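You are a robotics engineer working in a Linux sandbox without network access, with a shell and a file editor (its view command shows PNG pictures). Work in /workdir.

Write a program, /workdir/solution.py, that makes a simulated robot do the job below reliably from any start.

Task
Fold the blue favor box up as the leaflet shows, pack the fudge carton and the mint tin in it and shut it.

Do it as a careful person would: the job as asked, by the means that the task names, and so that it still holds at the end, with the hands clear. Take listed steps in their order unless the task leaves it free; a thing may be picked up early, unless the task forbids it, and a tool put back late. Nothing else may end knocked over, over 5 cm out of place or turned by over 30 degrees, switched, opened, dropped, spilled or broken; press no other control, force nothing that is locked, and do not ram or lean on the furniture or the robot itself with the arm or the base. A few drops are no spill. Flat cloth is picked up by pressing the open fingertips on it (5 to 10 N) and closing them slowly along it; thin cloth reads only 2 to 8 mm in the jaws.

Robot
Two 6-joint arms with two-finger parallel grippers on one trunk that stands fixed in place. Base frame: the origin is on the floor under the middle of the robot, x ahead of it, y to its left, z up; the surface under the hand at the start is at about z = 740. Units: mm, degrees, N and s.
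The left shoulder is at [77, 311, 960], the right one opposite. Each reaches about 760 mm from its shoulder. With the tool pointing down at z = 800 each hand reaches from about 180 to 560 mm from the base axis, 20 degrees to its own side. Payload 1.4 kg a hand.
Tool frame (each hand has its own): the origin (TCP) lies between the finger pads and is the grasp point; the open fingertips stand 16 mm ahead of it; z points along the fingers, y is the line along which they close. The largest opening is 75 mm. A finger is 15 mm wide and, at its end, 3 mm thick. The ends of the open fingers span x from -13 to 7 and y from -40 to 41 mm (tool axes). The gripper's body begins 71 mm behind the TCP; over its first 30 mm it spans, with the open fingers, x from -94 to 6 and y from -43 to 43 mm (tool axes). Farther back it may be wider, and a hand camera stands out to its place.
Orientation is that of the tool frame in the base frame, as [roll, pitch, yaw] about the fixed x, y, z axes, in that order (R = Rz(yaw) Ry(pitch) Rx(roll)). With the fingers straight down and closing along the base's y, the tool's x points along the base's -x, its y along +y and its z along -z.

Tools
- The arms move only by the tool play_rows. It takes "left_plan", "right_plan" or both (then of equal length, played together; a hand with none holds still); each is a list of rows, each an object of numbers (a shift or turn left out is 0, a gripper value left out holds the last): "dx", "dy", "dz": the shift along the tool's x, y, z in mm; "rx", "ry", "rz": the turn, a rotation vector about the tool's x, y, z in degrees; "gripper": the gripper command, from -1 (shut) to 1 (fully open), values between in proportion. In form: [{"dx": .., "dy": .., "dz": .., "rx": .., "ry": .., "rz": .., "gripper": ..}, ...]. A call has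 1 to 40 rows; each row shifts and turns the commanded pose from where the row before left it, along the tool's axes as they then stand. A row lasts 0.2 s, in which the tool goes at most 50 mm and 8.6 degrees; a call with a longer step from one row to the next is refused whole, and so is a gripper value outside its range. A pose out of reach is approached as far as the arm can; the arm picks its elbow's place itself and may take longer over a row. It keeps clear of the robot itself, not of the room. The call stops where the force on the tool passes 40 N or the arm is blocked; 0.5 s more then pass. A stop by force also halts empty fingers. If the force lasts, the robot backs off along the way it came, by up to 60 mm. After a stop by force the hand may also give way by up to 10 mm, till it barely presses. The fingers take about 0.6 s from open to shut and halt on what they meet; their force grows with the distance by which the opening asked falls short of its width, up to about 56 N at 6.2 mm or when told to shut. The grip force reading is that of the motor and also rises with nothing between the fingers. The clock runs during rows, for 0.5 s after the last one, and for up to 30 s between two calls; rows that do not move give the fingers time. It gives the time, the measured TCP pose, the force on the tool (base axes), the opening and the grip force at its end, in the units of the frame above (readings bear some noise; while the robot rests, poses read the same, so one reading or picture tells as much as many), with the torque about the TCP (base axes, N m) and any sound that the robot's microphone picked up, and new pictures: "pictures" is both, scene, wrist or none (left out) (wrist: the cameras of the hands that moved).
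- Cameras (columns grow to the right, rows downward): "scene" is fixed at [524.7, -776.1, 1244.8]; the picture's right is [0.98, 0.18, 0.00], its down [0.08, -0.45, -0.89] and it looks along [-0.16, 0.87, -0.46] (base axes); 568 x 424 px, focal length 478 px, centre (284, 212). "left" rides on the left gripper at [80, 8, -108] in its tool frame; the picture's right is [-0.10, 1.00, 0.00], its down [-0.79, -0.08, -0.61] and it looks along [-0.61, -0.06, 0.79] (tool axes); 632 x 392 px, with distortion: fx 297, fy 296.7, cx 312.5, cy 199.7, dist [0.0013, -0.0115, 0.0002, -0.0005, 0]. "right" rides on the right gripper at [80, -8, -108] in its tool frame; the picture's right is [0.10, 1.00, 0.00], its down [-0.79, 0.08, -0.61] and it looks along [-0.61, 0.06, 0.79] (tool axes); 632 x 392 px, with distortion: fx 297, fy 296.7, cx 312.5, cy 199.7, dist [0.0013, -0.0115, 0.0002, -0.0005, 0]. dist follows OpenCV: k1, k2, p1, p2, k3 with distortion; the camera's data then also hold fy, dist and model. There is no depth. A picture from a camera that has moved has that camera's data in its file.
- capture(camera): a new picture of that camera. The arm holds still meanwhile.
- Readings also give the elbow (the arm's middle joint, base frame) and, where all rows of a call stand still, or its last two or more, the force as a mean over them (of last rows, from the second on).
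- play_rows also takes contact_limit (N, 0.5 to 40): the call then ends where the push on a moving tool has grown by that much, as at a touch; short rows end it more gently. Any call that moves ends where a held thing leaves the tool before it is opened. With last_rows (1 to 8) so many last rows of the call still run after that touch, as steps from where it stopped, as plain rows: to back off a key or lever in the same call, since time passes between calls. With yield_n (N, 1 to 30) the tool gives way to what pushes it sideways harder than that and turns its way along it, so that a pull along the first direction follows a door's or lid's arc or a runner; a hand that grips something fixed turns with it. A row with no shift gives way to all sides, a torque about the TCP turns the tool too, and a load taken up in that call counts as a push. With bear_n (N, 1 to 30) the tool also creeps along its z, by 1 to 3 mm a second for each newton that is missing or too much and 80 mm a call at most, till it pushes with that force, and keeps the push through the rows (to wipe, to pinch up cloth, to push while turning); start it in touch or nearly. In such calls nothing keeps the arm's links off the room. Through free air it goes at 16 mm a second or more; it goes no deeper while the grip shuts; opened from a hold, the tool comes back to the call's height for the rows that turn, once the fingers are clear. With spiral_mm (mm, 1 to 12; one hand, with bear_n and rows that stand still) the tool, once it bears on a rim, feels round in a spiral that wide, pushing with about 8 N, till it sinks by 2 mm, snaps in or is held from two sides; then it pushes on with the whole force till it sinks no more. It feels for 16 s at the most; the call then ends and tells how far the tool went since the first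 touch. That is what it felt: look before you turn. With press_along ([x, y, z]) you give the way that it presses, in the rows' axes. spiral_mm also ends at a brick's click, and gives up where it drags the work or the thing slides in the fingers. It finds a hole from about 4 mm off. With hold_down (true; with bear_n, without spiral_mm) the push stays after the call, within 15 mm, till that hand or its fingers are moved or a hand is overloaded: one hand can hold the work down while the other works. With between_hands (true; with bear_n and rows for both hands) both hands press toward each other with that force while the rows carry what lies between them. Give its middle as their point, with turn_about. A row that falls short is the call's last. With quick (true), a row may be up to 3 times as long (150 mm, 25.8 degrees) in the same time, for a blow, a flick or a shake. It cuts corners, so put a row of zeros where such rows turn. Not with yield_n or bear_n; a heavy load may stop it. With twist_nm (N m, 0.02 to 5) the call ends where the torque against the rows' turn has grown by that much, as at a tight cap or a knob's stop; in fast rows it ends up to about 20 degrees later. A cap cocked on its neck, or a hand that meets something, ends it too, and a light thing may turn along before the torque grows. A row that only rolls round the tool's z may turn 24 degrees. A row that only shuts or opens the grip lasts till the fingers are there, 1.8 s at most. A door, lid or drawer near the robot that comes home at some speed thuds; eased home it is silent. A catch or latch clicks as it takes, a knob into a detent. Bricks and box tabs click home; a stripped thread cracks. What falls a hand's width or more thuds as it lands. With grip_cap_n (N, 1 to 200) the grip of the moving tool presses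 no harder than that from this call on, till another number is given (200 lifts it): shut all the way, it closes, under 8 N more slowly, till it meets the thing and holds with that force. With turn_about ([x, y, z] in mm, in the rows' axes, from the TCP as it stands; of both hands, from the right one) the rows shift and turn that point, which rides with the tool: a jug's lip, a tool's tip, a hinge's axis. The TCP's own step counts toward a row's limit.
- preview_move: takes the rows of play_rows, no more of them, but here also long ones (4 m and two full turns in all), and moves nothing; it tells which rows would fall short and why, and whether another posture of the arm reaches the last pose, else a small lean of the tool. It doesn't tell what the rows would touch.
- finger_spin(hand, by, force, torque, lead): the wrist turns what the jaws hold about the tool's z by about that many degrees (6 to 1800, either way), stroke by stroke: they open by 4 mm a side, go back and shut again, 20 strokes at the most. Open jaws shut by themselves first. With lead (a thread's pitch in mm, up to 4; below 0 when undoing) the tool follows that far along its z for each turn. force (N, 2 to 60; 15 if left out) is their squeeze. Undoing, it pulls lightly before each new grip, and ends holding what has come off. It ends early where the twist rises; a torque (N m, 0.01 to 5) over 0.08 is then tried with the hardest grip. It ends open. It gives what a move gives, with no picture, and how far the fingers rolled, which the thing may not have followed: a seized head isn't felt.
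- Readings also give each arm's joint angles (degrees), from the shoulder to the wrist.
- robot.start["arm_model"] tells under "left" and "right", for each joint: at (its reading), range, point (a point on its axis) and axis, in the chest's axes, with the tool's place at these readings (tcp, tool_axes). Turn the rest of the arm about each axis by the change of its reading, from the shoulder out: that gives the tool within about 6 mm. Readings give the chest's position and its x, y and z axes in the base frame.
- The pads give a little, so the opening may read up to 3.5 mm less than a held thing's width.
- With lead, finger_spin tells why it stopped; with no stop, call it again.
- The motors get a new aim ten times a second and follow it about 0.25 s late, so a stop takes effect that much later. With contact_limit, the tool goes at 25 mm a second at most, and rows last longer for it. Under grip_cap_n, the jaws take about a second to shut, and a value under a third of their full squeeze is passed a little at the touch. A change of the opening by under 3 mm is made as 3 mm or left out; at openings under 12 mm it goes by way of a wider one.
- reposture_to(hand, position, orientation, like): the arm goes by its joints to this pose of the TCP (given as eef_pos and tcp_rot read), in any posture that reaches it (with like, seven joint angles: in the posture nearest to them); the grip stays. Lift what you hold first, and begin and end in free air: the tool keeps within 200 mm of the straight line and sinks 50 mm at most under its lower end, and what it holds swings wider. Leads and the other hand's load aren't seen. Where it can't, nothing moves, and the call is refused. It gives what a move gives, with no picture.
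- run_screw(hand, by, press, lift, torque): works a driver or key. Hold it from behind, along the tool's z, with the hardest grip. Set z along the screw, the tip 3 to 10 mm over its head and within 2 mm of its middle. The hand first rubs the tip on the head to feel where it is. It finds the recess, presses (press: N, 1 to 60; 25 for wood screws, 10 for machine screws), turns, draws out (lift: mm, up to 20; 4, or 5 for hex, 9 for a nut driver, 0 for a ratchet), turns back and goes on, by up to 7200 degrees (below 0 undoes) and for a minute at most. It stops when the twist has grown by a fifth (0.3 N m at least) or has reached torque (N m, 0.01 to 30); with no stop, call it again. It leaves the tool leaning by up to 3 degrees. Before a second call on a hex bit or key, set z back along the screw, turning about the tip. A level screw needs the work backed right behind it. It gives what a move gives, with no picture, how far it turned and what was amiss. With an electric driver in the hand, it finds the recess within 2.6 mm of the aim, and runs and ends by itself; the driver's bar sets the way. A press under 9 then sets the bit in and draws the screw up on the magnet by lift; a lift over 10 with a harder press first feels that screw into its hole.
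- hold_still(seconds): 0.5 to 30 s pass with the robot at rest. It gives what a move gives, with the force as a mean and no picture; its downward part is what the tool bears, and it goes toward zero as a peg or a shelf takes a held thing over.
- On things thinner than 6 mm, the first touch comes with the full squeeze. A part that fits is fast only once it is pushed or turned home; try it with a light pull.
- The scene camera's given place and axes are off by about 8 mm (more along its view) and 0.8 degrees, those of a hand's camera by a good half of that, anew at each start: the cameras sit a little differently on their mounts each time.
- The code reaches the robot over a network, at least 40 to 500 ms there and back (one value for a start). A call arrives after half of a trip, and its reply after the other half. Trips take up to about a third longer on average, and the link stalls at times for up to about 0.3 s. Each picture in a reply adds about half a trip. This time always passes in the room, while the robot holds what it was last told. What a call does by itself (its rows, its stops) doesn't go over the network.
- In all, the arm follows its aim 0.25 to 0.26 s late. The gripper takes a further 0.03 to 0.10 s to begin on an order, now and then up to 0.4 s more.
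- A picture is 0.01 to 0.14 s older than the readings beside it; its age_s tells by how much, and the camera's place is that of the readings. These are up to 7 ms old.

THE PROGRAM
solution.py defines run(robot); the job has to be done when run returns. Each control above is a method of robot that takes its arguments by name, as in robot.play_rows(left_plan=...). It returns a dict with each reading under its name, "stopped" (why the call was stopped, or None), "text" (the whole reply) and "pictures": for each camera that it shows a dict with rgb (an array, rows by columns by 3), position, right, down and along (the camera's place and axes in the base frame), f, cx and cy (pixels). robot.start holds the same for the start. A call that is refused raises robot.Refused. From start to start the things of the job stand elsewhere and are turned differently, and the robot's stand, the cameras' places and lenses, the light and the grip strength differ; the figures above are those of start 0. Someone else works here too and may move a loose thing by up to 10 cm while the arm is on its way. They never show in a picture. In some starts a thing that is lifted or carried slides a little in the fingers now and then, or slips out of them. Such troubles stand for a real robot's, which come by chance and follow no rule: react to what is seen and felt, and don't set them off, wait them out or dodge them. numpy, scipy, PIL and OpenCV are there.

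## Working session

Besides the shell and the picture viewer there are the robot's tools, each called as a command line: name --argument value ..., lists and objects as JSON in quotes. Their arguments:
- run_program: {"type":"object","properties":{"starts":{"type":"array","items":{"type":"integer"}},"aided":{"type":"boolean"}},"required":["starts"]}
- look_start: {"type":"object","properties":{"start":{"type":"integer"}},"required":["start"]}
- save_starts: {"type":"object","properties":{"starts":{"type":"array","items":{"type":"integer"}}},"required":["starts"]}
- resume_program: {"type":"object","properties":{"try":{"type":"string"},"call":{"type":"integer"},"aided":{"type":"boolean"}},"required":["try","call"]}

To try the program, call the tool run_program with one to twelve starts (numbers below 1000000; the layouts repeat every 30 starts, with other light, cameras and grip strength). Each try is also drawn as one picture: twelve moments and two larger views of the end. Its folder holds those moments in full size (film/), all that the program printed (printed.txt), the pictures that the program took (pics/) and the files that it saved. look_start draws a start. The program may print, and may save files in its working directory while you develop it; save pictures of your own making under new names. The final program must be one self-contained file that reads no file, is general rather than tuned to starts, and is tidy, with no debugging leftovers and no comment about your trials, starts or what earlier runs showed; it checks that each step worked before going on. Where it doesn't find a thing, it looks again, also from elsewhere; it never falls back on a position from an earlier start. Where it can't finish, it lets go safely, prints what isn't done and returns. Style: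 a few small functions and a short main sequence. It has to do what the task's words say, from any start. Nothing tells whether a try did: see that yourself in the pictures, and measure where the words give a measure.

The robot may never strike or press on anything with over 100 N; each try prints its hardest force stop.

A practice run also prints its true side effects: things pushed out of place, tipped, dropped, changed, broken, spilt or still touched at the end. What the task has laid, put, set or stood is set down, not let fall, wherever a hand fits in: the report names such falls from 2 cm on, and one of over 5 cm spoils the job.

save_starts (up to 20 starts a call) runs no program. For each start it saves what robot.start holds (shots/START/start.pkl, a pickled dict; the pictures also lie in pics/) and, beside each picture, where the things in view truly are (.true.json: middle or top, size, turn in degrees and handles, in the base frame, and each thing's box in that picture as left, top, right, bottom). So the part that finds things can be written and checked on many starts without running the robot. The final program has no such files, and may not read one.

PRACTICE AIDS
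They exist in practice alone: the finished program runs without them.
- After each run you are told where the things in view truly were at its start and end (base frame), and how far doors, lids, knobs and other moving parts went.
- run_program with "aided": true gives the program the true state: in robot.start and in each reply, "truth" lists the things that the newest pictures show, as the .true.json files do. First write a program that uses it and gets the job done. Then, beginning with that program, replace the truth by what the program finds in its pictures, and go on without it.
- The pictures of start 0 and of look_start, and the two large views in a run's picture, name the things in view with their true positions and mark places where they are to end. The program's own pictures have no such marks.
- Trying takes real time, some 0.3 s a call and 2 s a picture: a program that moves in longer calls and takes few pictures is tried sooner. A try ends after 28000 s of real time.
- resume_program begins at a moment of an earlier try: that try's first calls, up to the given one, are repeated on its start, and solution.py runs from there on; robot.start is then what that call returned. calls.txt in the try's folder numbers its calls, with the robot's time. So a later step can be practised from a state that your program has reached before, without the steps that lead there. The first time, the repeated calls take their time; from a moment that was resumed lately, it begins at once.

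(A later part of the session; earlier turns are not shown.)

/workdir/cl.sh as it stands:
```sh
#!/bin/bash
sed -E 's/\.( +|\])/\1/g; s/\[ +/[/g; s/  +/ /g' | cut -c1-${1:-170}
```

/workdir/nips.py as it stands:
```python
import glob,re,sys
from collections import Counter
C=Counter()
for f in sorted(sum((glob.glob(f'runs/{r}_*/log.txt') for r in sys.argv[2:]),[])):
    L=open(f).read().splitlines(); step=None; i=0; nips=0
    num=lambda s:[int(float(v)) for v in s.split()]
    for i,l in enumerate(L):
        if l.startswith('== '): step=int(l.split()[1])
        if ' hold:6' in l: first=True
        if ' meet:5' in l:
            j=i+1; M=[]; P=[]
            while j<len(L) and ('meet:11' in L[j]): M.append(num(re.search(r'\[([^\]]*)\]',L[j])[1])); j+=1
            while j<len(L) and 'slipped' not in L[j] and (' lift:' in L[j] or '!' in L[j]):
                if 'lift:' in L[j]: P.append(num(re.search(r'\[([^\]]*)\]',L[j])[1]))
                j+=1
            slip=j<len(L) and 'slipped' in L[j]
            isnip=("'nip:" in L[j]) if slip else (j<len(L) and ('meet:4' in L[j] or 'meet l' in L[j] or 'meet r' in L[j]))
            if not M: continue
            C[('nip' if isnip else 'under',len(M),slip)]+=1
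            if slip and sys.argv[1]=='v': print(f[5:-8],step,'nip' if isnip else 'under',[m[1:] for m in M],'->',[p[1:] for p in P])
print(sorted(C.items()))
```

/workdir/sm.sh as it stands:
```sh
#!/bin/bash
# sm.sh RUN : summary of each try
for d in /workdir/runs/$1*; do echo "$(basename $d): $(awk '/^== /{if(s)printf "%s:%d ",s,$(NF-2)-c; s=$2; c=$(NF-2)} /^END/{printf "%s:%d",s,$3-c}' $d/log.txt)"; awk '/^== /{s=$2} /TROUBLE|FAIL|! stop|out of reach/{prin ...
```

run_program --starts '[340,341,338,342,360,359,315,43,59,414]' --aided true

```text
start 340: the program ran to its end; ended at 1575 s after 701 calls; force stops 0; side effects: none; picture: runs/152_start340/film.png
truly, at the start (base frame, mm): blue favor box middle [405.0, -110.0, 741.0], turned -80.0 degrees; fudge carton middle [485.0, 168.0, 749.0], turned -30.0 degrees; blue favor box inside top [407.0, -109.0, 743.0], turned -80.0 degrees; mint tin middle [293.0, -345.0, 749.0], turned -20.0 degrees; blue favor box right front ear middle [339.0, -235.0, 741.0], turned to -0.0 degrees (shut 90.0, open 0.0); blue favor box wall top middle [291.0, -130.0, 741.0], turned to -0.0 degrees (shut 90.0, open 0.0); blue favor box right side middle [425.0, -220.0, 741.0], turned to -0.0 degrees (shut 90.0, open 0.0); blue favor box inner wall middle [263.0, -135.0, 741.0], turned to -0.0 degrees (shut 90.0, open 0.0); blue favor box front wall middle [319.0, -125.0, 741.0], turned to -0.0 degrees (shut 90.0, open 0.0); blue favor box right back ear middle [510.0, -205.0, 741.0], turned to 0.0 degrees (shut 90.0, open 0.0); blue favor box left front ear middle [299.0, -15.0, 741.0], turned to -0.0 degrees (shut 90.0, open 0.0); blue favor box back wall middle [491.0, -94.0, 741.0], turned to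 -0.0 degrees (shut 90.0, open 0.0); blue favor box left side middle [385.0, 1.0, 741.0], turned to -0.0 degrees (shut 90.0, open 0.0); blue favor box right lid wing middle [592.0, -178.0, 741.0], turned to 0.0 degrees (shut 90.0, open 0.0); blue favor box left back ear middle [471.0, 16.0, 741.0], turned to 0.0 degrees (shut 90.0, open 0.0); blue favor box lid middle [572.0, -80.0, 741.0], turned to -0.0 degrees (shut 90.0, open 0.0)
truly, at the end (base frame, mm): blue favor box wall top middle [338.0, 109.0, 793.0], turned to 85.2 degrees (shut 90.0, open 0.0); blue favor box front wall middle [338.0, 112.0, 767.0], turned to 89.5 degrees (shut 90.0, open 0.0); blue favor box inner wall middle [339.0, 105.0, 768.0], turned to 94.0 degrees (shut 90.0, open 0.0); blue favor box lid flap middle [340.0, 100.0, 769.0], turned to 86.1 degrees (shut 90.0, open 0.0); blue favor box back wall middle [359.0, -11.0, 767.0], turned to 87.6 degrees (shut 90.0, open 0.0); blue favor box lid middle [350.0, 44.0, 791.0], turned to 93.6 degrees (shut 90.0, open 0.0); blue favor box left lid wing middle [430.0, 60.0, 773.0], turned to 90.2 degrees (shut 90.0, open 0.0); blue favor box left side middle [433.0, 66.0, 767.0], turned to 90.9 degrees (shut 90.0, open 0.0); blue favor box right lid wing middle [269.0, 33.0, 773.0], turned to 92.3 degrees (shut 90.0, open 0.0); blue favor box right side middle [263.0, 36.0, 767.0], turned to 89.5 degrees (shut 90.0, open 0.0)
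truly, parts that move: blue favor box right front ear turns from 90 (shut) to 0 (open) degrees: -0 at the start, -30.4 to 150.2 on the way, 89.6 at the end; blue favor box wall top turns from 90 (shut) to 0 (open) degrees: -0 at the start, -0.1 to 98.5 on the way, 85.2 at the end; blue favor box right side turns from 90 (shut) to 0 (open) degrees: -0 at the start, -0 to 147.4 on the way, 89.5 at the end; blue favor box inner wall turns from 90 (shut) to 0 (open) degrees: -0 at the start, -1.5 to 106.6 on the way, 94 at the end; blue favor box front wall turns from 90 (shut) to 0 (open) degrees: -0 at the start, -0.1 to 90.5 on the way, 89.5 at the end; blue favor box right back ear turns from 90 (shut) to 0 (open) degrees: 0 at the start, -30.4 to 149.2 on the way, 89.4 at the end; blue favor box left front ear turns from 90 (shut) to 0 (open) degrees: -0 at the start, -27.9 to 150.1 on the way, 89.6 at the end; blue favor box back wall turns from 90 (shut) to 0 (open) degrees: -0 at the start, -4.9 to 90.5 on the way, 87.6 at the end
Trouble while trying to fold the left side: the panel slipped off the finger
Trouble while trying to fold the left side: the panel slipped off the finger
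Trouble while trying to fold the lid flap: the box is not where it was
The box is folded, packed and shut.

start 341: the program ran to its end; ended at 1547 s after 678 calls; force stops 0; side effects: none; picture: runs/152_start341/film.png
truly, at the start (base frame, mm): blue favor box middle [434.0, -120.0, 741.0], turned -55.0 degrees; fudge carton middle [482.0, 146.0, 749.0], turned -35.0 degrees; blue favor box inside top [436.0, -119.0, 743.0], turned -55.0 degrees; mint tin middle [303.0, -339.0, 749.0], turned 91.0 degrees; blue favor box inner wall middle [316.0, -203.0, 741.0], turned to -0.0 degrees (shut 90.0, open 0.0); blue favor box wall top middle [339.0, -186.0, 741.0], turned to -0.0 degrees (shut 90.0, open 0.0); blue favor box front wall middle [363.0, -170.0, 741.0], turned to -0.0 degrees (shut 90.0, open 0.0); blue favor box right front ear middle [427.0, -262.0, 741.0], turned to -0.0 degrees (shut 90.0, open 0.0); blue favor box left front ear middle [298.0, -78.0, 741.0], turned to -0.0 degrees (shut 90.0, open 0.0); blue favor box right side middle [499.0, -212.0, 741.0], turned to -0.0 degrees (shut 90.0, open 0.0); blue favor box left side middle [370.0, -28.0, 741.0], turned to -0.0 degrees (shut 90.0, open 0.0); blue favor box back wall middle [506.0, -70.0, 741.0], turned to -0.0 degrees (shut 90.0, open 0.0); blue favor box right back ear middle [570.0, -162.0, 741.0], turned to 0.0 degrees (shut 90.0, open 0.0); blue favor box left back ear middle [441.0, 22.0, 741.0], turned to 0.0 degrees (shut 90.0, open 0.0); blue favor box lid middle [573.0, -23.0, 741.0], turned to -0.0 degrees (shut 90.0, open 0.0); blue favor box right lid wing middle [633.0, -104.0, 741.0], turned to 0.0 degrees (shut 90.0, open 0.0)
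truly, at the end (base frame, mm): blue favor box wall top middle [358.0, 100.0, 793.0], turned to 82.2 degrees (shut 90.0, open 0.0); blue favor box front wall middle [358.0, 104.0, 767.0], turned to 89.5 degrees (shut 90.0, open 0.0); blue favor box inner wall middle [359.0, 97.0, 768.0], turned to 97.0 degrees (shut 90.0, open 0.0); blue favor box lid flap middle [360.0, 92.0, 768.0], turned to 85.5 degrees (shut 90.0, open 0.0); blue favor box back wall middle [379.0, -19.0, 767.0], turned to 87.6 degrees (shut 90.0, open 0.0); blue favor box lid middle [369.0, 36.0, 791.0], turned to 94.3 degrees (shut 90.0, open 0.0); blue favor box left lid wing middle [449.0, 52.0, 772.0], turned to 91.3 degrees (shut 90.0, open 0.0); blue favor box left side middle [454.0, 57.0, 767.0], turned to 89.6 degrees (shut 90.0, open 0.0); blue favor box right lid wing middle [289.0, 24.0, 772.0], turned to 94.1 degrees (shut 90.0, open 0.0); blue favor box right side middle [283.0, 28.0, 767.0], turned to 90.8 degrees (shut 90.0, open 0.0); leaflet middle [814.0, -216.0, 873.0], turned -102.0 degrees
truly, parts that move: blue favor box inner wall turns from 90 (shut) to 0 (open) degrees: -0 at the start, -0 to 110.1 on the way, 97 at the end; blue favor box wall top turns from 90 (shut) to 0 (open) degrees: -0 at the start, -0.1 to 97.8 on the way, 82.2 at the end; blue favor box front wall turns from 90 (shut) to 0 (open) degrees: -0 at the start, -0 to 90.5 on the way, 89.5 at the end; blue favor box right front ear turns from 90 (shut) to 0 (open) degrees: -0 at the start, -27.9 to 150.4 on the way, 89.6 at the end; blue favor box left front ear turns from 90 (shut) to 0 (open) degrees: -0 at the start, -30 to 149.5 on the way, 89.6 at the end; blue favor box right side turns from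 90 (shut) to 0 (open) degrees: -0 at the start, -0 to 146.7 on the way, 90.8 at the end; blue favor box left side turns from 90 (shut) to 0 (open) degrees: -0 at the start, -0 to 147.3 on the way, 89.6 at the end; blue favor box back wall turns from 90 (shut) to 0 (open) degrees: -0 at the start, -2.6 to 90.5 on the way, 87.6 at the end
Trouble while trying to set the mint tin aside: the mint tin is not in the right hand
Trouble while trying to fold the left side: the panel slipped off the finger
Trouble while trying to fold the left side: the panel slipped off the finger
Trouble while trying to fold the left side: the box is not where it was
The box is folded, packed and shut.

start 338: the program ran to its end; ended at 1667 s after 659 calls; force stops 0; side effects: none; picture: runs/152_start338/film.png
truly, at the start (base frame, mm): blue favor box middle [465.0, 34.0, 741.0], turned -146.0 degrees; fudge carton middle [426.0, 290.0, 749.0], turned 166.0 degrees; blue favor box inside top [466.0, 33.0, 743.0], turned -146.0 degrees; mint tin middle [396.0, -403.0, 749.0], turned -176.0 degrees; blue favor box right front ear middle [324.0, 44.0, 741.0], turned to -0.0 degrees (shut 90.0, open 0.0); blue favor box inner wall middle [385.0, 154.0, 741.0], turned to -0.0 degrees (shut 90.0, open 0.0); blue favor box wall top middle [401.0, 131.0, 741.0], turned to -0.0 degrees (shut 90.0, open 0.0); blue favor box right side middle [372.0, -28.0, 741.0], turned to -0.0 degrees (shut 90.0, open 0.0); blue favor box front wall middle [417.0, 107.0, 741.0], turned to -0.0 degrees (shut 90.0, open 0.0); blue favor box right back ear middle [421.0, -100.0, 741.0], turned to 0.0 degrees (shut 90.0, open 0.0); blue favor box right lid wing middle [478.0, -165.0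, 741.0], turned to 0.0 degrees (shut 90.0, open 0.0); blue favor box left front ear middle [510.0, 169.0, 741.0], turned to -0.0 degrees (shut 90.0, open 0.0); blue favor box back wall middle [514.0, -38.0, 741.0], turned to -0.0 degrees (shut 90.0, open 0.0); blue favor box left side middle [558.0, 97.0, 741.0], turned to -0.0 degrees (shut 90.0, open 0.0); blue favor box lid middle [560.0, -106.0, 741.0], turned to -0.0 degrees (shut 90.0, open 0.0); blue favor box lid flap middle [603.0, -171.0, 741.0], turned to 0.0 degrees (shut 90.0, open 0.0)
truly, at the end (base frame, mm): blue favor box middle [356.0, 44.0, 741.0], turned -172.0 degrees; blue favor box wall top middle [348.0, 102.0, 793.0], turned to 84.6 degrees (shut 90.0, open 0.0); blue favor box front wall middle [347.0, 105.0, 767.0], turned to 89.5 degrees (shut 90.0, open 0.0); blue favor box inner wall middle [348.0, 98.0, 768.0], turned to 94.6 degrees (shut 90.0, open 0.0); blue favor box lid flap middle [349.0, 93.0, 769.0], turned to 85.9 degrees (shut 90.0, open 0.0); blue favor box back wall middle [365.0, -18.0, 767.0], turned to 87.6 degrees (shut 90.0, open 0.0); blue favor box lid middle [357.0, 37.0, 791.0], turned to 93.8 degrees (shut 90.0, open 0.0); blue favor box left side middle [442.0, 56.0, 767.0], turned to 89.5 degrees (shut 90.0, open 0.0); blue favor box right lid wing middle [276.0, 27.0, 772.0], turned to 90.9 degrees (shut 90.0, open 0.0); blue favor box right side middle [271.0, 31.0, 767.0], turned to 90.0 degrees (shut 90.0, open 0.0); leaflet middle [791.0, -25.0, 873.0], turned -94.0 degrees
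truly, parts that move: blue favor box right front ear turns from 90 (shut) to 0 (open) degrees: -0 at the start, -26.9 to 150.3 on the way, 89.6 at the end; blue favor box inner wall turns from 90 (shut) to 0 (open) degrees: -0 at the start, -1.6 to 110.6 on the way, 94.6 at the end; blue favor box wall top turns from 90 (shut) to 0 (open) degrees: -0 at the start, -0 to 98.2 on the way, 84.6 at the end; blue favor box right side turns from 90 (shut) to 0 (open) degrees: -0 at the start, -0 to 145.9 on the way, 90 at the end; blue favor box front wall turns from 90 (shut) to 0 (open) degrees: -0 at the start, -0.1 to 90.5 on the way, 89.5 at the end; blue favor box right back ear turns from 90 (shut) to 0 (open) degrees: 0 at the start, -26.9 to 147.7 on the way, 89.5 at the end; blue favor box right lid wing turns from 90 (shut) to 0 (open) degrees: 0 at the start, 0 to 153.6 on the way, 90.9 at the end; blue favor box left front ear turns from 90 (shut) to 0 (open) degrees: -0 at the start, -44.5 to 150.3 on the way, 89.6 at the end
Trouble while trying to set the fudge carton aside: the fudge carton is not where it was
Trouble while trying to fold the left side: the box is not where it was
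Trouble while trying to fold the front wall, wall top, inner wall: the panel slipped off the finger
The box is folded, packed and shut.

start 342: the program ran to its end; ended at 1466 s after 644 calls; force stops 0; side effects: none; picture: runs/152_start342/film.png
truly, at the start (base frame, mm): blue favor box middle [319.0, -27.0, 741.0], turned -84.0 degrees; fudge carton middle [300.0, 165.0, 749.0], turned -170.0 degrees; blue favor box inside top [321.0, -26.0, 743.0], turned -84.0 degrees; mint tin middle [465.0, -220.0, 749.0], turned -120.0 degrees; blue favor box left side middle [307.0, 85.0, 741.0], turned to -0.0 degrees (shut 90.0, open 0.0); blue favor box right side middle [332.0, -138.0, 741.0], turned to -0.0 degrees (shut 90.0, open 0.0); blue favor box right back ear middle [418.0, -128.0, 741.0], turned to 0.0 degrees (shut 90.0, open 0.0); blue favor box left back ear middle [393.0, 94.0, 741.0], turned to 0.0 degrees (shut 90.0, open 0.0); blue favor box left front ear middle [220.0, 75.0, 741.0], turned to -0.0 degrees (shut 90.0, open 0.0); blue favor box right front ear middle [245.0, -148.0, 741.0], turned to -0.0 degrees (shut 90.0, open 0.0); blue favor box back wall middle [406.0, -17.0, 741.0], turned to -0.0 degrees (shut 90.0, open 0.0); blue favor box front wall middle [233.0, -37.0, 741.0], turned to -0.0 degrees (shut 90.0, open 0.0); blue favor box right lid wing middle [502.0, -107.0, 741.0], turned to 0.0 degrees (shut 90.0, open 0.0); blue favor box left lid wing middle [479.0, 93.0, 741.0], turned to 0.0 degrees (shut 90.0, open 0.0); blue favor box lid middle [487.0, -8.0, 741.0], turned to -0.0 degrees (shut 90.0, open 0.0); blue favor box lid flap middle [564.0, 1.0, 741.0], turned to -0.0 degrees (shut 90.0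, open 0.0)
truly, at the end (base frame, mm): blue favor box middle [358.0, 39.0, 741.0], turned -172.0 degrees; blue favor box wall top middle [350.0, 97.0, 793.0], turned to 85.9 degrees (shut 90.0, open 0.0); blue favor box front wall middle [349.0, 100.0, 767.0], turned to 89.5 degrees (shut 90.0, open 0.0); blue favor box inner wall middle [350.0, 93.0, 768.0], turned to 93.4 degrees (shut 90.0, open 0.0); blue favor box back wall middle [367.0, -23.0, 767.0], turned to 87.7 degrees (shut 90.0, open 0.0); blue favor box lid middle [359.0, 32.0, 789.0], turned to 95.6 degrees (shut 90.0, open 0.0); blue favor box left side middle [444.0, 52.0, 767.0], turned to 90.5 degrees (shut 90.0, open 0.0); blue favor box left lid wing middle [440.0, 46.0, 770.0], turned to 90.4 degrees (shut 90.0, open 0.0); blue favor box right lid wing middle [278.0, 22.0, 770.0], turned to 90.6 degrees (shut 90.0, open 0.0); blue favor box right side middle [273.0, 26.0, 767.0], turned to 89.9 degrees (shut 90.0, open 0.0); leaflet middle [786.0, -155.0, 873.0], turned -88.0 degrees
truly, parts that move: blue favor box left side turns from 90 (shut) to 0 (open) degrees: -0 at the start, -0 to 148.9 on the way, 90.5 at the end; blue favor box right side turns from 90 (shut) to 0 (open) degrees: -0 at the start, -0 to 147.8 on the way, 89.9 at the end; blue favor box right back ear turns from 90 (shut) to 0 (open) degrees: 0 at the start, -32.4 to 148.5 on the way, 89.5 at the end; blue favor box left back ear turns from 90 (shut) to 0 (open) degrees: 0 at the start, -36.6 to 148.7 on the way, 89.5 at the end; blue favor box left front ear turns from 90 (shut) to 0 (open) degrees: -0 at the start, -36.7 to 149.8 on the way, 89.6 at the end; blue favor box right front ear turns from 90 (shut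) to 0 (open) degrees: -0 at the start, -32.4 to 150.6 on the way, 89.6 at the end; blue favor box back wall turns from 90 (shut) to 0 (open) degrees: -0 at the start, -2.9 to 90.5 on the way, 87.7 at the end; blue favor box front wall turns from 90 (shut) to 0 (open) degrees: -0 at the start, -0 to 90.6 on the way, 89.5 at the end
Trouble while trying to fold the left side: the panel slipped off the finger
Trouble while trying to fold the left side: the box is not where it was
The box is folded, packed and shut.

start 360: the program ran to its end; ended at 1702 s after 713 calls; force stops 0; side effects: none; picture: runs/152_start360/film.png
truly, at the start (base frame, mm): blue favor box middle [403.0, -22.0, 741.0], turned 106.0 degrees; fudge carton middle [449.0, 230.0, 749.0], turned -125.0 degrees; blue favor box inside top [401.0, -22.0, 743.0], turned 106.0 degrees; mint tin middle [407.0, -253.0, 749.0], turned -165.0 degrees; red plug middle [440.0, -845.0, 747.0], turned -90.0 degrees; blue favor box left lid wing middle [264.0, -165.0, 741.0], turned to 0.0 degrees (shut 90.0, open 0.0); blue favor box left back ear middle [349.0, -153.0, 741.0], turned to 0.0 degrees (shut 90.0, open 0.0)
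truly, at the end (base frame, mm): blue favor box wall top middle [363.0, 98.0, 793.0], turned to 82.2 degrees (shut 90.0, open 0.0); blue favor box front wall middle [362.0, 102.0, 767.0], turned to 89.5 degrees (shut 90.0, open 0.0); blue favor box inner wall middle [363.0, 95.0, 768.0], turned to 96.9 degrees (shut 90.0, open 0.0); blue favor box back wall middle [378.0, -22.0, 767.0], turned to 87.6 degrees (shut 90.0, open 0.0); blue favor box lid flap middle [364.0, 90.0, 768.0], turned to 85.7 degrees (shut 90.0, open 0.0); blue favor box lid middle [371.0, 33.0, 791.0], turned to 94.0 degrees (shut 90.0, open 0.0); blue favor box left lid wing middle [452.0, 46.0, 772.0], turned to 90.7 degrees (shut 90.0, open 0.0); blue favor box left side middle [456.0, 51.0, 767.0], turned to 90.7 degrees (shut 90.0, open 0.0); blue favor box right lid wing middle [290.0, 26.0, 772.0], turned to 93.5 degrees (shut 90.0, open 0.0); blue favor box right side middle [284.0, 30.0, 767.0], turned to 90.4 degrees (shut 90.0, open 0.0); leaflet middle [789.0, 63.0, 873.0], turned -73.0 degrees
truly, parts that move: blue favor box left lid wing turns from 90 (shut) to 0 (open) degrees: 0 at the start, 0 to 153.2 on the way, 90.7 at the end; blue favor box left back ear turns from 90 (shut) to 0 (open) degrees: 0 at the start, -11.4 to 149.4 on the way, 89.5 at the end; blue favor box left side turns from 90 (shut) to 0 (open) degrees: -0 at the start, -0 to 140.1 on the way, 90.7 at the end; blue favor box right side turns from 90 (shut) to 0 (open) degrees: -0 at the start, -0 to 146.7 on the way, 90.4 at the end; blue favor box right front ear turns from 90 (shut) to 0 (open) degrees: -0 at the start, -27.9 to 150.6 on the way, 89.6 at the end; blue favor box back wall turns from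 90 (shut) to 0 (open) degrees: -0 at the start, -4.8 to 90.5 on the way, 87.6 at the end; blue favor box right back ear turns from 90 (shut) to 0 (open) degrees: 0 at the start, -27.9 to 146.2 on the way, 89.5 at the end; blue favor box left front ear turns from 90 (shut) to 0 (open) degrees: -0 at the start, -11.4 to 149.8 on the way, 89.6 at the end
Trouble while trying to fold the left side: the panel slipped off the finger
Trouble while trying to fold the left side: the panel slipped off the finger
Trouble while trying to fold the left side: the panel slipped off the finger
Trouble while trying to fold the right side: the panel slipped off the finger
Trouble while trying to fold the lid flap: the panel slipped off the finger
Trouble while trying to fold the lid flap: a hand could not follow its path
The box is folded, packed and shut.

start 359: the program ran to its end; ended at 1624 s after 664 calls; force stops 0; side effects: none; picture: runs/152_start359/film.png
truly, at the start (base frame, mm): blue favor box middle [419.0, 151.0, 741.0], turned -99.0 degrees; fudge carton middle [554.0, 345.0, 749.0], turned 145.0 degrees; blue favor box inside top [420.0, 150.0, 743.0], turned -99.0 degrees; mint tin middle [524.0, -52.0, 749.0], turned -173.0 degrees; blue favor box left front ear middle [349.0, 274.0, 741.0], turned to -0.0 degrees (shut 90.0, open 0.0); blue favor box inner wall middle [276.0, 172.0, 741.0], turned to -0.0 degrees (shut 90.0, open 0.0); blue favor box wall top middle [304.0, 168.0, 741.0], turned to -0.0 degrees (shut 90.0, open 0.0); blue favor box front wall middle [332.0, 164.0, 741.0], turned to -0.0 degrees (shut 90.0, open 0.0); blue favor box left side middle [435.0, 261.0, 741.0], turned to -0.0 degrees (shut 90.0, open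 0.0); blue favor box right front ear middle [315.0, 53.0, 741.0], turned to -0.0 degrees (shut 90.0, open 0.0); blue favor box left back ear middle [521.0, 248.0, 741.0], turned to 0.0 degrees (shut 90.0, open 0.0); blue favor box back wall middle [505.0, 137.0, 741.0], turned to -0.0 degrees (shut 90.0, open 0.0); blue favor box right side middle [402.0, 40.0, 741.0], turned to -0.0 degrees (shut 90.0, open 0.0); blue favor box left lid wing middle [604.0, 224.0, 741.0], turned to 0.0 degrees (shut 90.0, open 0.0); blue favor box right back ear middle [487.0, 27.0, 741.0], turned to 0.0 degrees (shut 90.0, open 0.0); blue favor box lid middle [586.0, 125.0, 741.0], turned to -0.0 degrees (shut 90.0, open 0.0)
truly, at the end (base frame, mm): blue favor box wall top middle [351.0, 106.0, 793.0], turned to 87.3 degrees (shut 90.0, open 0.0); blue favor box front wall middle [350.0, 109.0, 767.0], turned to 89.4 degrees (shut 90.0, open 0.0); blue favor box inner wall middle [351.0, 102.0, 768.0], turned to 92.0 degrees (shut 90.0, open 0.0); blue favor box lid flap middle [352.0, 98.0, 769.0], turned to 85.9 degrees (shut 90.0, open 0.0); blue favor box back wall middle [368.0, -14.0, 767.0], turned to 87.6 degrees (shut 90.0, open 0.0); blue favor box lid middle [360.0, 41.0, 791.0], turned to 93.8 degrees (shut 90.0, open 0.0); blue favor box left lid wing middle [441.0, 55.0, 772.0], turned to 90.1 degrees (shut 90.0, open 0.0); blue favor box left side middle [444.0, 60.0, 767.0], turned to 91.0 degrees (shut 90.0, open 0.0); blue favor box right lid wing middle [280.0, 32.0, 772.0], turned to 92.9 degrees (shut 90.0, open 0.0); blue favor box right side middle [273.0, 35.0, 767.0], turned to 89.6 degrees (shut 90.0, open 0.0)
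truly, parts that move: blue favor box left front ear turns from 90 (shut) to 0 (open) degrees: -0 at the start, -31 to 150.5 on the way, 89.6 at the end; blue favor box inner wall turns from 90 (shut) to 0 (open) degrees: -0 at the start, -1 to 109 on the way, 92 at the end; blue favor box wall top turns from 90 (shut) to 0 (open) degrees: -0 at the start, -0 to 98.5 on the way, 87.3 at the end; blue favor box front wall turns from 90 (shut) to 0 (open) degrees: -0 at the start, -0 to 90.6 on the way, 89.4 at the end; blue favor box left side turns from 90 (shut) to 0 (open) degrees: -0 at the start, -0 to 147.5 on the way, 91 at the end; blue favor box right front ear turns from 90 (shut) to 0 (open) degrees: -0 at the start, -23.9 to 150.1 on the way, 89.6 at the end; blue favor box left back ear turns from 90 (shut) to 0 (open) degrees: 0 at the start, -31 to 148.5 on the way, 89.5 at the end; blue favor box back wall turns from 90 (shut) to 0 (open) degrees: -0 at the start, -3.4 to 90.5 on the way, 87.6 at the end
Trouble while trying to set the fudge carton aside: the fudge carton is not in the left hand
Trouble while trying to fold the left side: the panel slipped off the finger
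Trouble while trying to fold the lid flap: a hand could not follow its path
The box is folded, packed and shut.

start 315: the program ran to its end; ended at 1509 s after 692 calls; force stops 0; side effects: none; picture: runs/152_start315/film.png
truly, at the start (base frame, mm): blue favor box middle [364.0, 48.0, 741.0], turned -87.0 degrees; fudge carton middle [456.0, 378.0, 749.0], turned 118.0 degrees; blue favor box inside top [365.0, 48.0, 743.0], turned -87.0 degrees; mint tin middle [474.0, -160.0, 749.0], turned 130.0 degrees; three-shaped numeral middle [399.0, 944.0, 748.0], turned -83.0 degrees
truly, at the end (base frame, mm): blue favor box wall top middle [354.0, 101.0, 793.0], turned to 82.9 degrees (shut 90.0, open 0.0); blue favor box front wall middle [354.0, 104.0, 767.0], turned to 89.5 degrees (shut 90.0, open 0.0); blue favor box inner wall middle [355.0, 97.0, 768.0], turned to 96.3 degrees (shut 90.0, open 0.0); blue favor box lid flap middle [355.0, 93.0, 769.0], turned to 85.9 degrees (shut 90.0, open 0.0); blue favor box back wall middle [367.0, -19.0, 767.0], turned to 87.6 degrees (shut 90.0, open 0.0); blue favor box lid middle [361.0, 36.0, 791.0], turned to 93.8 degrees (shut 90.0, open 0.0); blue favor box left side middle [446.0, 52.0, 767.0], turned to 91.3 degrees (shut 90.0, open 0.0); blue favor box right lid wing middle [280.0, 29.0, 772.0], turned to 91.4 degrees (shut 90.0, open 0.0); blue favor box right side middle [274.0, 34.0, 767.0], turned to 89.8 degrees (shut 90.0, open 0.0); leaflet middle [770.0, 83.0, 873.0], turned -96.0 degrees
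truly, parts that move: blue favor box left side turns from 90 (shut) to 0 (open) degrees: -0 at the start, -0 to 156.6 on the way, 91.3 at the end; blue favor box left back ear turns from 90 (shut) to 0 (open) degrees: 0 at the start, -64.3 to 148.5 on the way, 89.5 at the end; blue favor box right side turns from 90 (shut) to 0 (open) degrees: -0 at the start, -0 to 147 on the way, 89.8 at the end; blue favor box left front ear turns from 90 (shut) to 0 (open) degrees: -0 at the start, -62.4 to 150.3 on the way, 89.6 at the end; blue favor box right back ear turns from 90 (shut) to 0 (open) degrees: 0 at the start, -28.7 to 148.8 on the way, 89.5 at the end; blue favor box back wall turns from 90 (shut) to 0 (open) degrees: -0 at the start, -4.4 to 90.5 on the way, 87.6 at the end; blue favor box right front ear turns from 90 (shut) to 0 (open) degrees: -0 at the start, -28.8 to 150.6 on the way, 89.6 at the end; blue favor box left lid wing turns from 90 (shut) to 0 (open) degrees: 0 at the start, 0 to 159 on the way, 93.8 at the end
Trouble while trying to set the mint tin aside: the mint tin is not in the right hand
Trouble while trying to set the mint tin aside: the mint tin is not in the right hand
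Trouble while trying to fold the left side: the box is not where it was
Trouble while trying to fold the lid flap: a hand could not follow its path
The box is folded, packed and shut.

start 43: the program ran to its end; ended at 1544 s after 661 calls; force stops 0; side effects: none; picture: runs/152_start43/film.png
truly, at the start (base frame, mm): blue favor box middle [360.0, 47.0, 741.0], turned -88.0 degrees; fudge carton middle [484.0, 260.0, 749.0], turned 25.0 degrees; blue favor box inside top [362.0, 47.0, 743.0], turned -88.0 degrees; mint tin middle [432.0, -319.0, 749.0], turned 113.0 degrees; blue favor box right front ear middle [276.0, -67.0, 741.0], turned to -0.0 degrees (shut 90.0, open 0.0); blue favor box right side middle [363.0, -65.0, 741.0], turned to -0.0 degrees (shut 90.0, open 0.0); blue favor box right back ear middle [450.0, -62.0, 741.0], turned to 0.0 degrees (shut 90.0, open 0.0); blue favor box front wall middle [273.0, 45.0, 741.0], turned to -0.0 degrees (shut 90.0, open 0.0); blue favor box wall top middle [244.0, 44.0, 741.0], turned to -0.0 degrees (shut 90.0, open 0.0); blue favor box inner wall middle [216.0, 43.0, 741.0], turned to -0.0 degrees (shut 90.0, open 0.0); blue favor box back wall middle [447.0, 50.0, 741.0], turned to -0.0 degrees (shut 90.0, open 0.0); blue favor box right lid wing middle [535.0, -48.0, 741.0], turned to 0.0 degrees (shut 90.0, open 0.0); blue favor box left front ear middle [269.0, 157.0, 741.0], turned to -0.0 degrees (shut 90.0, open 0.0); blue favor box lid middle [529.0, 52.0, 741.0], turned to -0.0 degrees (shut 90.0, open 0.0); blue favor box left side middle [357.0, 160.0, 741.0], turned to -0.0 degrees (shut 90.0, open 0.0); blue favor box left back ear middle [444.0, 162.0, 741.0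], turned to 0.0 degrees (shut 90.0, open 0.0)
truly, at the end (base frame, mm): blue favor box wall top middle [343.0, 98.0, 793.0], turned to 85.4 degrees (shut 90.0, open 0.0); blue favor box front wall middle [343.0, 102.0, 767.0], turned to 89.5 degrees (shut 90.0, open 0.0); blue favor box inner wall middle [343.0, 95.0, 768.0], turned to 93.9 degrees (shut 90.0, open 0.0); blue favor box lid flap middle [344.0, 90.0, 769.0], turned to 86.1 degrees (shut 90.0, open 0.0); blue favor box back wall middle [358.0, -22.0, 767.0], turned to 87.6 degrees (shut 90.0, open 0.0); blue favor box lid middle [351.0, 33.0, 791.0], turned to 93.6 degrees (shut 90.0, open 0.0); blue favor box left lid wing middle [432.0, 46.0, 773.0], turned to 90.9 degrees (shut 90.0, open 0.0); blue favor box left side middle [436.0, 51.0, 767.0], turned to 91.3 degrees (shut 90.0, open 0.0); blue favor box right lid wing middle [269.0, 25.0, 773.0], turned to 89.2 degrees (shut 90.0, open 0.0); blue favor box right side middle [264.0, 29.0, 767.0], turned to 89.5 degrees (shut 90.0, open 0.0)
truly, parts that move: blue favor box right front ear turns from 90 (shut) to 0 (open) degrees: -0 at the start, -25.9 to 149.7 on the way, 89.6 at the end; blue favor box right side turns from 90 (shut) to 0 (open) degrees: -0 at the start, -0 to 145.5 on the way, 89.5 at the end; blue favor box right back ear turns from 90 (shut) to 0 (open) degrees: 0 at the start, -25.9 to 148.7 on the way, 89.4 at the end; blue favor box front wall turns from 90 (shut) to 0 (open) degrees: -0 at the start, -0.1 to 90.5 on the way, 89.5 at the end; blue favor box wall top turns from 90 (shut) to 0 (open) degrees: -0 at the start, -0 to 98.5 on the way, 85.4 at the end; blue favor box inner wall turns from 90 (shut)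 to 0 (open) degrees: -0 at the start, -1.6 to 110.4 on the way, 93.9 at the end; blue favor box back wall turns from 90 (shut) to 0 (open) degrees: -0 at the start, -5.3 to 90.5 on the way, 87.6 at the end; blue favor box right lid wing turns from 90 (shut) to 0 (open) degrees: 0 at the start, 0 to 151.5 on the way, 89.2 at the end
Trouble while trying to fold the right side: the panel slipped off the finger
Trouble while trying to fold the front wall, wall top, inner wall: the panel slipped off the finger
Trouble while trying to fold the lid flap: a hand could not follow its path
The box is folded, packed and shut.

start 59: the program ran to its end; ended at 1518 s after 669 calls; force stops 0; side effects: none; picture: runs/152_start59/film.png
truly, at the start (base frame, mm): blue favor box middle [418.0, 151.0, 741.0], turned -99.0 degrees; fudge carton middle [553.0, 345.0, 749.0], turned 145.0 degrees; blue favor box inside top [420.0, 150.0, 743.0], turned -99.0 degrees; mint tin middle [524.0, -52.0, 749.0], turned -172.0 degrees; blue favor box left front ear middle [349.0, 275.0, 741.0], turned to -0.0 degrees (shut 90.0, open 0.0); blue favor box left side middle [435.0, 262.0, 741.0], turned to -0.0 degrees (shut 90.0, open 0.0)
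truly, at the end (base frame, mm): blue favor box wall top middle [352.0, 100.0, 793.0], turned to 81.4 degrees (shut 90.0, open 0.0); blue favor box front wall middle [352.0, 103.0, 767.0], turned to 89.5 degrees (shut 90.0, open 0.0); blue favor box inner wall middle [353.0, 96.0, 768.0], turned to 97.7 degrees (shut 90.0, open 0.0); blue favor box lid flap middle [353.0, 92.0, 770.0], turned to 86.6 degrees (shut 90.0, open 0.0); blue favor box back wall middle [368.0, -20.0, 767.0], turned to 87.5 degrees (shut 90.0, open 0.0); blue favor box lid middle [361.0, 35.0, 792.0], turned to 93.1 degrees (shut 90.0, open 0.0); blue favor box left lid wing middle [441.0, 48.0, 773.0], turned to 90.5 degrees (shut 90.0, open 0.0); blue favor box left side middle [446.0, 53.0, 767.0], turned to 89.5 degrees (shut 90.0, open 0.0); blue favor box right lid wing middle [279.0, 27.0, 773.0], turned to 90.8 degrees (shut 90.0, open 0.0); blue favor box right side middle [274.0, 31.0, 767.0], turned to 89.4 degrees (shut 90.0, open 0.0)
truly, parts that move: blue favor box left front ear turns from 90 (shut) to 0 (open) degrees: -0 at the start, -30.1 to 150.3 on the way, 89.6 at the end; blue favor box left side turns from 90 (shut) to 0 (open) degrees: -0 at the start, -0 to 147.3 on the way, 89.5 at the end; blue favor box front wall turns from 90 (shut) to 0 (open) degrees: -0 at the start, -0 to 90.6 on the way, 89.5 at the end; blue favor box wall top turns from 90 (shut) to 0 (open) degrees: -0 at the start, -0 to 98 on the way, 81.4 at the end; blue favor box inner wall turns from 90 (shut) to 0 (open) degrees: -0 at the start, -1.4 to 111.9 on the way, 97.7 at the end; blue favor box right side turns from 90 (shut) to 0 (open) degrees: -0 at the start, -0 to 147 on the way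, 89.4 at the end; blue favor box right front ear turns from 90 (shut) to 0 (open) degrees: -0 at the start, -28.6 to 149.5 on the way, 89.6 at the end; blue favor box back wall turns from 90 (shut) to 0 (open) degrees: -0 at the start, -6.1 to 90.5 on the way, 87.5 at the end
Trouble while trying to fold the right lid wing: the panel slipped off the finger
Trouble while trying to fold the lid flap: a hand could not follow its path
The box is folded, packed and shut.

start 414: the program ran to its end; ended at 1287 s after 587 calls; force stops 0; side effects: none; picture: runs/152_start414/film.png
truly, at the start (base frame, mm): blue favor box middle [419.0, -89.0, 741.0], turned -107.0 degrees; fudge carton middle [453.0, 126.0, 749.0], turned 150.0 degrees; blue favor box inside top [421.0, -89.0, 743.0], turned -107.0 degrees; mint tin middle [429.0, -415.0, 749.0], turned 37.0 degrees; blue favor box inner wall middle [281.0, -46.0, 741.0], turned to -0.0 degrees (shut 90.0, open 0.0); blue favor box wall top middle [308.0, -54.0, 741.0], turned to -0.0 degrees (shut 90.0, open 0.0); blue favor box left front ear middle [369.0, 44.0, 741.0], turned to -0.0 degrees (shut 90.0, open 0.0); blue favor box front wall middle [336.0, -63.0, 741.0], turned to -0.0 degrees (shut 90.0, open 0.0); blue favor box right side middle [386.0, -196.0, 741.0], turned to -0.0 degrees (shut 90.0, open 0.0); blue favor box right front ear middle [302.0, -170.0, 741.0], turned to -0.0 degrees (shut 90.0, open 0.0); blue favor box right back ear middle [469.0, -221.0, 741.0], turned to 0.0 degrees (shut 90.0, open 0.0); blue favor box left side middle [452.0, 18.0, 741.0], turned to -0.0 degrees (shut 90.0, open 0.0); blue favor box right lid wing middle [554.0, -236.0, 741.0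], turned to 0.0 degrees (shut 90.0, open 0.0); blue favor box back wall middle [502.0, -115.0, 741.0], turned to -0.0 degrees (shut 90.0, open 0.0); blue favor box left back ear middle [535.0, -8.0, 741.0], turned to 0.0 degrees (shut 90.0, open 0.0); blue favor box lid middle [581.0, -139.0, 741.0], turned to -0.0 degrees (shut 90.0, open 0.0)
truly, at the end (base frame, mm): blue favor box middle [361.0, 39.0, 741.0], turned -171.0 degrees; blue favor box wall top middle [352.0, 97.0, 793.0], turned to 84.7 degrees (shut 90.0, open 0.0); blue favor box front wall middle [351.0, 100.0, 767.0], turned to 89.5 degrees (shut 90.0, open 0.0); blue favor box inner wall middle [352.0, 93.0, 768.0], turned to 94.5 degrees (shut 90.0, open 0.0); blue favor box lid flap middle [353.0, 89.0, 769.0], turned to 86.0 degrees (shut 90.0, open 0.0); blue favor box back wall middle [371.0, -23.0, 767.0], turned to 87.6 degrees (shut 90.0, open 0.0); blue favor box lid middle [362.0, 32.0, 791.0], turned to 93.7 degrees (shut 90.0, open 0.0); blue favor box left lid wing middle [441.0, 47.0, 773.0], turned to 94.3 degrees (shut 90.0, open 0.0); blue favor box left side middle [446.0, 52.0, 767.0], turned to 90.4 degrees (shut 90.0, open 0.0); blue favor box right lid wing middle [281.0, 22.0, 773.0], turned to 91.4 degrees (shut 90.0, open 0.0); blue favor box right side middle [275.0, 25.0, 767.0], turned to 89.5 degrees (shut 90.0, open 0.0)
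truly, parts that move: blue favor box inner wall turns from 90 (shut) to 0 (open) degrees: -0 at the start, -0 to 111.9 on the way, 94.5 at the end; blue favor box wall top turns from 90 (shut) to 0 (open) degrees: -0 at the start, -0 to 98.3 on the way, 84.7 at the end; blue favor box left front ear turns from 90 (shut) to 0 (open) degrees: -0 at the start, -63.4 to 150.3 on the way, 89.6 at the end; blue favor box front wall turns from 90 (shut) to 0 (open) degrees: -0 at the start, -0.1 to 90.5 on the way, 89.5 at the end; blue favor box right side turns from 90 (shut) to 0 (open) degrees: -0 at the start, -0 to 157.7 on the way, 89.5 at the end; blue favor box right front ear turns from 90 (shut) to 0 (open) degrees: -0 at the start, -64.9 to 151.6 on the way, 89.6 at the end; blue favor box right back ear turns from 90 (shut) to 0 (open) degrees: 0 at the start, -67.7 to 147.8 on the way, 89.4 at the end; blue favor box left side turns from 90 (shut) to 0 (open) degrees: -0 at the start, -0 to 157.2 on the way, 90.4 at the end
The box is folded, packed and shut.
```

```bash
cd /workdir && ./sm.sh 152; python3 nips.py v 152 | cut -c1-200; for d in runs/152*; do awk '/^== /{s=$2} s==14&&/hold:6/' $d/log.txt; done | ./cl.sh 120
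```

```text
152_start315: 1:10 2:25 3:64 4:107 5:39 6:42 7:18 8:69 9:18 10:18 11:56 12:31 13:80 14:21 15:27 16:28 17:39
 s3 ! stop stopped in row 9 (right hand): the held thing left the tool; the commanded pose is now the measured one
 s3 TROUBLE #49 the mint tin is not in the right hand ['set_aside:853', 'carry_thing:824', 'check_held:818']
 s3 TROUBLE #68 the mint tin is not in the right hand ['set_aside:852', 'pick:811', 'check_held:818']
 s4 #168 meet r FAIL 0.09 [458 1 356] err [1 -12 -2] 2s
 s4 TROUBLE #168 the box is not where it was ['step:1340', 'fold_side:1050', 'crease:1043', 'reach_under:1006', 'meet:961', 'hover:636']
 s13 ! ('right hand out of reach, approached as far as the arm can: row 1 (row 1: the arm would meet the other arm; short by 7.0 mm and 1.0 degrees)', [('left', [46.2, 48
 s13 TROUBLE #536 a hand could not follow its path ['step:1340', 'fold_flap:1059', 'crease:1041', 'nip:997', 'lift:990', '_move:1415', 'move:603', 'play:594']
 s13 ! ('left hand out of reach, approached as far as the arm can: row 1 (row 1: the arm would meet the other arm; short by 32.0 mm and 5.0 degrees)', [('left', [46.2, 48
152_start338: 1:10 2:40 3:6 4:106 5:39 6:42 7:18 8:91 9:18 10:30 11:57 12:32 13:55 14:21 15:27 16:28 17:39
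 s2 TROUBLE #19 the fudge carton is not where it was ['set_aside:852', 'pick:813']
 s4 #125 meet r FAIL 0.11 [452 -3 0] err [-1 -10 -2] 2s
 s4 TROUBLE #125 the box is not where it was ['step:1340', 'fold_side:1050', 'crease:1043', 'reach_under:1006', 'meet:961', 'hover:636']
 s8 TROUBLE #277 the panel slipped off the finger ['step:1340', 'fold_front:1180', 'lift_front:1096', 'nip:997', 'lift:991']
152_start340: 1:10 2:23 3:25 4:139 5:39 6:42 7:18 8:96 9:18 10:18 11:56 12:31 13:71 14:21 15:27 16:28 17:39
 s4 TROUBLE #129 the panel slipped off the finger ['step:1340', 'fold_side:1050', 'crease:1041', 'nip:997', 'lift:991']
 s4 TROUBLE #146 the panel slipped off the finger ['step:1340', 'fold_side:1050', 'crease:1041', 'nip:997', 'lift:991']
 s13 #557 meet r FAIL 0.34 [361 40 459] err [15 -5 -3] wt=67/83 iw=85/96 2s
 s13 TROUBLE #557 the box is not where it was ['step:1340', 'fold_flap:1059', 'crease:1043', 'reach_under:1006', 'meet:961', 'hover:636']
152_start341: 1:10 2:23 3:47 4:136 5:40 6:42 7:18 8:66 9:18 10:18 11:57 12:32 13:56 14:21 15:27 16:28 17:39
 s3 ! stop stopped in row 5 (right hand): the held thing left the tool; the commanded pose is now the measured one
 s3 TROUBLE #49 the mint tin is not in the right hand ['set_aside:853', 'carry_thing:824', 'check_held:818']
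 s4 TROUBLE #131 the panel slipped off the finger ['step:1340', 'fold_side:1050', 'crease:1041', 'nip:997', 'lift:991']
 s4 TROUBLE #149 the panel slipped off the finger ['step:1340', 'fold_side:1050', 'crease:1041', 'nip:997', 'lift:991']
 s4 #178 meet r FAIL 0.16 [454 0 361] err [-12 -9 -2] 2s
 s4 TROUBLE #178 the box is not where it was ['step:1340', 'fold_side:1050', 'crease:1043', 'reach_under:1006', 'meet:961', 'hover:636']
152_start342: 1:10 2:23 3:27 4:110 5:41 6:42 7:18 8:66 9:18 10:30 11:56 12:32 13:56 14:21 15:27 16:28 17:39
 s4 TROUBLE #104 the panel slipped off the finger ['step:1340', 'fold_side:1050', 'crease:1041', 'nip:997', 'lift:991']
 s4 #133 meet r FAIL 0.26 [457 0 361] err [7 -11 -1] ls=13/17 2s
 s4 TROUBLE #133 the box is not where it was ['step:1340', 'fold_side:1050', 'crease:1043', 'reach_under:1006', 'meet:961', 'hover:636']
152_start359: 1:10 2:50 3:25 4:104 5:39 6:42 7:18 8:70 9:18 10:18 11:56 12:31 13:68 14:21 15:27 16:28 17:39
 s2 ! stop stopped in row 2 (left hand): the held thing left the tool; the commanded pose is now the measured one
 s2 TROUBLE #25 the fudge carton is not in the left hand ['set_aside:853', 'carry_thing:824', 'check_held:818']
 s4 TROUBLE #144 the panel slipped off the finger ['step:1340', 'fold_side:1050', 'crease:1041', 'nip:997', 'lift:991']
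 s13 ! ('right hand out of reach, approached as far as the arm can: row 2 (row 2: the arm would meet the other arm; short by 4.0 mm and 1.0 degrees)', [('left', [45.8, 49
 s13 TROUBLE #520 a hand could not follow its path ['step:1340', 'fold_flap:1059', 'crease:1041', 'nip:997', 'lift:990', '_move:1415', 'move:603', 'play:594']
 s13 ! ('left hand out of reach, approached as far as the arm can: row 1 (row 1: the arm would meet the other arm; short by 36.0 mm and 6.0 degrees)', [('left', [45.8, 49
 s13 ! stop stopped in row 3 (left hand): the arm was blocked (hand on something outside); the commanded pose is now the measured one
152_start360: 1:10 2:27 3:27 4:107 5:69 6:42 7:18 8:69 9:18 10:18 11:55 12:31 13:107 14:21 15:27 16:28 17:39
 s4 TROUBLE #89 the panel slipped off the finger ['step:1340', 'fold_side:1050', 'crease:1041', 'nip:997', 'lift:991']
 s4 TROUBLE #106 the panel slipped off the finger ['step:1340', 'fold_side:1050', 'crease:1041', 'nip:997', 'lift:991']
 s4 TROUBLE #130 the panel slipped off the finger ['step:1340', 'fold_side:1050', 'crease:1041', 'nip:997', 'lift:991']
 s5 TROUBLE #195 the panel slipped off the finger ['step:1340', 'fold_side:1050', 'crease:1041', 'nip:997', 'lift:991']
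 s13 TROUBLE #528 the panel slipped off the finger ['step:1340', 'fold_flap:1059', 'crease:1041', 'nip:997', 'lift:991']
 s13 ! ('right hand out of reach, approached as far as the arm can: row 2 (row 2: the arm would meet the other arm; short by 4.0 mm and 1.0 degrees)', [('left', [44.9, 47
 s13 TROUBLE #548 a hand could not follow its path ['step:1340', 'fold_flap:1059', 'crease:1041', 'nip:997', 'lift:990', '_move:1415', 'move:603', 'play:594']
 s13 ! ('left hand out of reach, approached as far as the arm can: row 1 (row 1: the arm would meet the other arm; short by 37.0 mm and 6.0 degrees)', [('left', [44.9, 47
152_start414: 1:10 2:23 3:6 4:75 5:44 6:42 7:18 8:67 9:18 10:18 11:59 12:33 13:57 14:21 15:27 16:30 17:39
152_start43: 1:10 2:25 3:25 4:98 5:55 6:42 7:18 8:86 9:18 10:18 11:55 12:31 13:65 14:21 15:27 16:28 17:39
 s5 TROUBLE #169 the panel slipped off the finger ['step:1340', 'fold_side:1050', 'crease:1041', 'nip:997', 'lift:991']
 s8 TROUBLE #286 the panel slipped off the finger ['step:1340', 'fold_front:1180', 'lift_front:1096', 'nip:997', 'lift:991']
 s13 ! ("left hand out of reach, approached as far as the arm can: row 1 (row 1: the arm can't take that pose from this posture; short by 0.0 mm and 3.0 degrees)", [('lef
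 s13 TROUBLE #494 a hand could not follow its path ['step:1339', 'bring:928', 'carry:916', 'grip:613', 'play:594']
152_start59: 1:10 2:25 3:27 4:85 5:41 6:42 7:20 8:66 9:18 10:20 11:56 12:52 13:92 14:21 15:27 16:28 17:39
 s12 TROUBLE #423 the panel slipped off the finger ['step:1340', 'fold_wing:1055', 'crease:1041', 'nip:997', 'lift:991']
 s13 ! ('right hand out of reach, approached as far as the arm can: row 1 (row 1: the arm would meet the other arm; short by 5.0 mm and 0.0 degrees)', [('left', [44.9, 48
 s13 TROUBLE #503 a hand could not follow its path ['step:1340', 'fold_flap:1059', 'crease:1041', 'nip:997', 'lift:990', '_move:1415', 'move:603', 'play:594']
 s13 ! ('left hand out of reach, approached as far as the arm can: row 1 (row 1: the arm would meet the other arm; short by 36.0 mm and 6.0 degrees)', [('left', [44.9, 48
152_start338 8 nip [[-114, -2], [-112, -2], [-109, -2]] -> [[-102, 11], [-97, 26], [-87, 41], [-43, 37]]
152_start340 4 nip [[-45, -2]] -> [[-17, 10]]
152_start340 4 nip [[-46, -2]] -> [[10, 13]]
152_start341 4 nip [[-50, -1]] -> [[-40, 5], [19, 17]]
152_start341 4 nip [[-47, -1]] -> [[-33, 7], [-31, 9]]
152_start342 4 nip [[-47, -1]] -> [[-34, 7], [-30, 10]]
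152_start359 4 nip [[-53, -1], [-50, 0]] -> [[-39, 6], [15, 18]]
152_start360 4 nip [[-46, -2]] -> [[-37, 4], [35, 16]]
152_start360 4 nip [[-46, -2]] -> [[-31, 5]]
152_start360 4 nip [[-48, -2]] -> [[-38, 4], [39, 17]]
152_start360 5 nip [[-49, -3]] -> [[-42, 2], [34, 17]]
152_start360 13 nip [[-52, -1], [-47, 0], [-44, 0]] -> [[-8, 14]]
152_start43 5 nip [[-46, 0]] -> [[-11, 14]]
152_start43 8 nip [[-104, -1]] -> [[-100, 20], [-95, 33], [-56, 41]]
152_start59 12 nip [[-41, -1]] -> [[-29, 11], [-29, 11], [46, 27]]
[(('nip', 1, False), 44), (('nip', 1, True), 12), (('nip', 2, False), 8), (('nip', 2, True), 1), (('nip', 3, False), 7), (('nip', 3, True), 2), (('under', 1, False), 37), (('under', 2, False), 6), (('
 583 hold:6 l[-1 59 -2] d[-1 5 -6] w0 F[1 1 16] BOX[0 0 -1 0]
 550 hold:6 l[-1 57 -1] d[-1 3 -5] w0 F[1 1 18] BOX[0 0 -1 0]
 592 hold:6 l[-5 58 0] d[-5 4 -4] w0 F[1 4 20] BOX[0 0 -1 0]
 569 hold:6 l[-7 56 -2] d[-7 2 -6] w0 F[1 1 18] BOX[-0 -1 -1 0]
 535 hold:6 l[-3 57 1] d[-3 3 -3] w0 F[1 2 21] BOX[0 0 -1 0]
 555 hold:6 l[-2 57 -0] d[-2 3 -4] w0 F[-0 2 20] BOX[1 -0 -1 0]
 604 hold:6 l[-5 56 -1] d[-5 2 -5] w0 F[-1 2 18] BOX[0 0 -1 0]
 476 hold:6 l[0 58 1] d[0 4 -3] w0 F[0 1 18] BOX[0 0 -1 0]
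 552 hold:6 l[-2 60 1] d[-2 6 -3] w0 F[-0 4 20] BOX[0 0 -1 0]
 560 hold:6 l[-3 59 -0] d[-3 5 -4] w0 F[0 1 19] BOX[0 0 -1 0]
```

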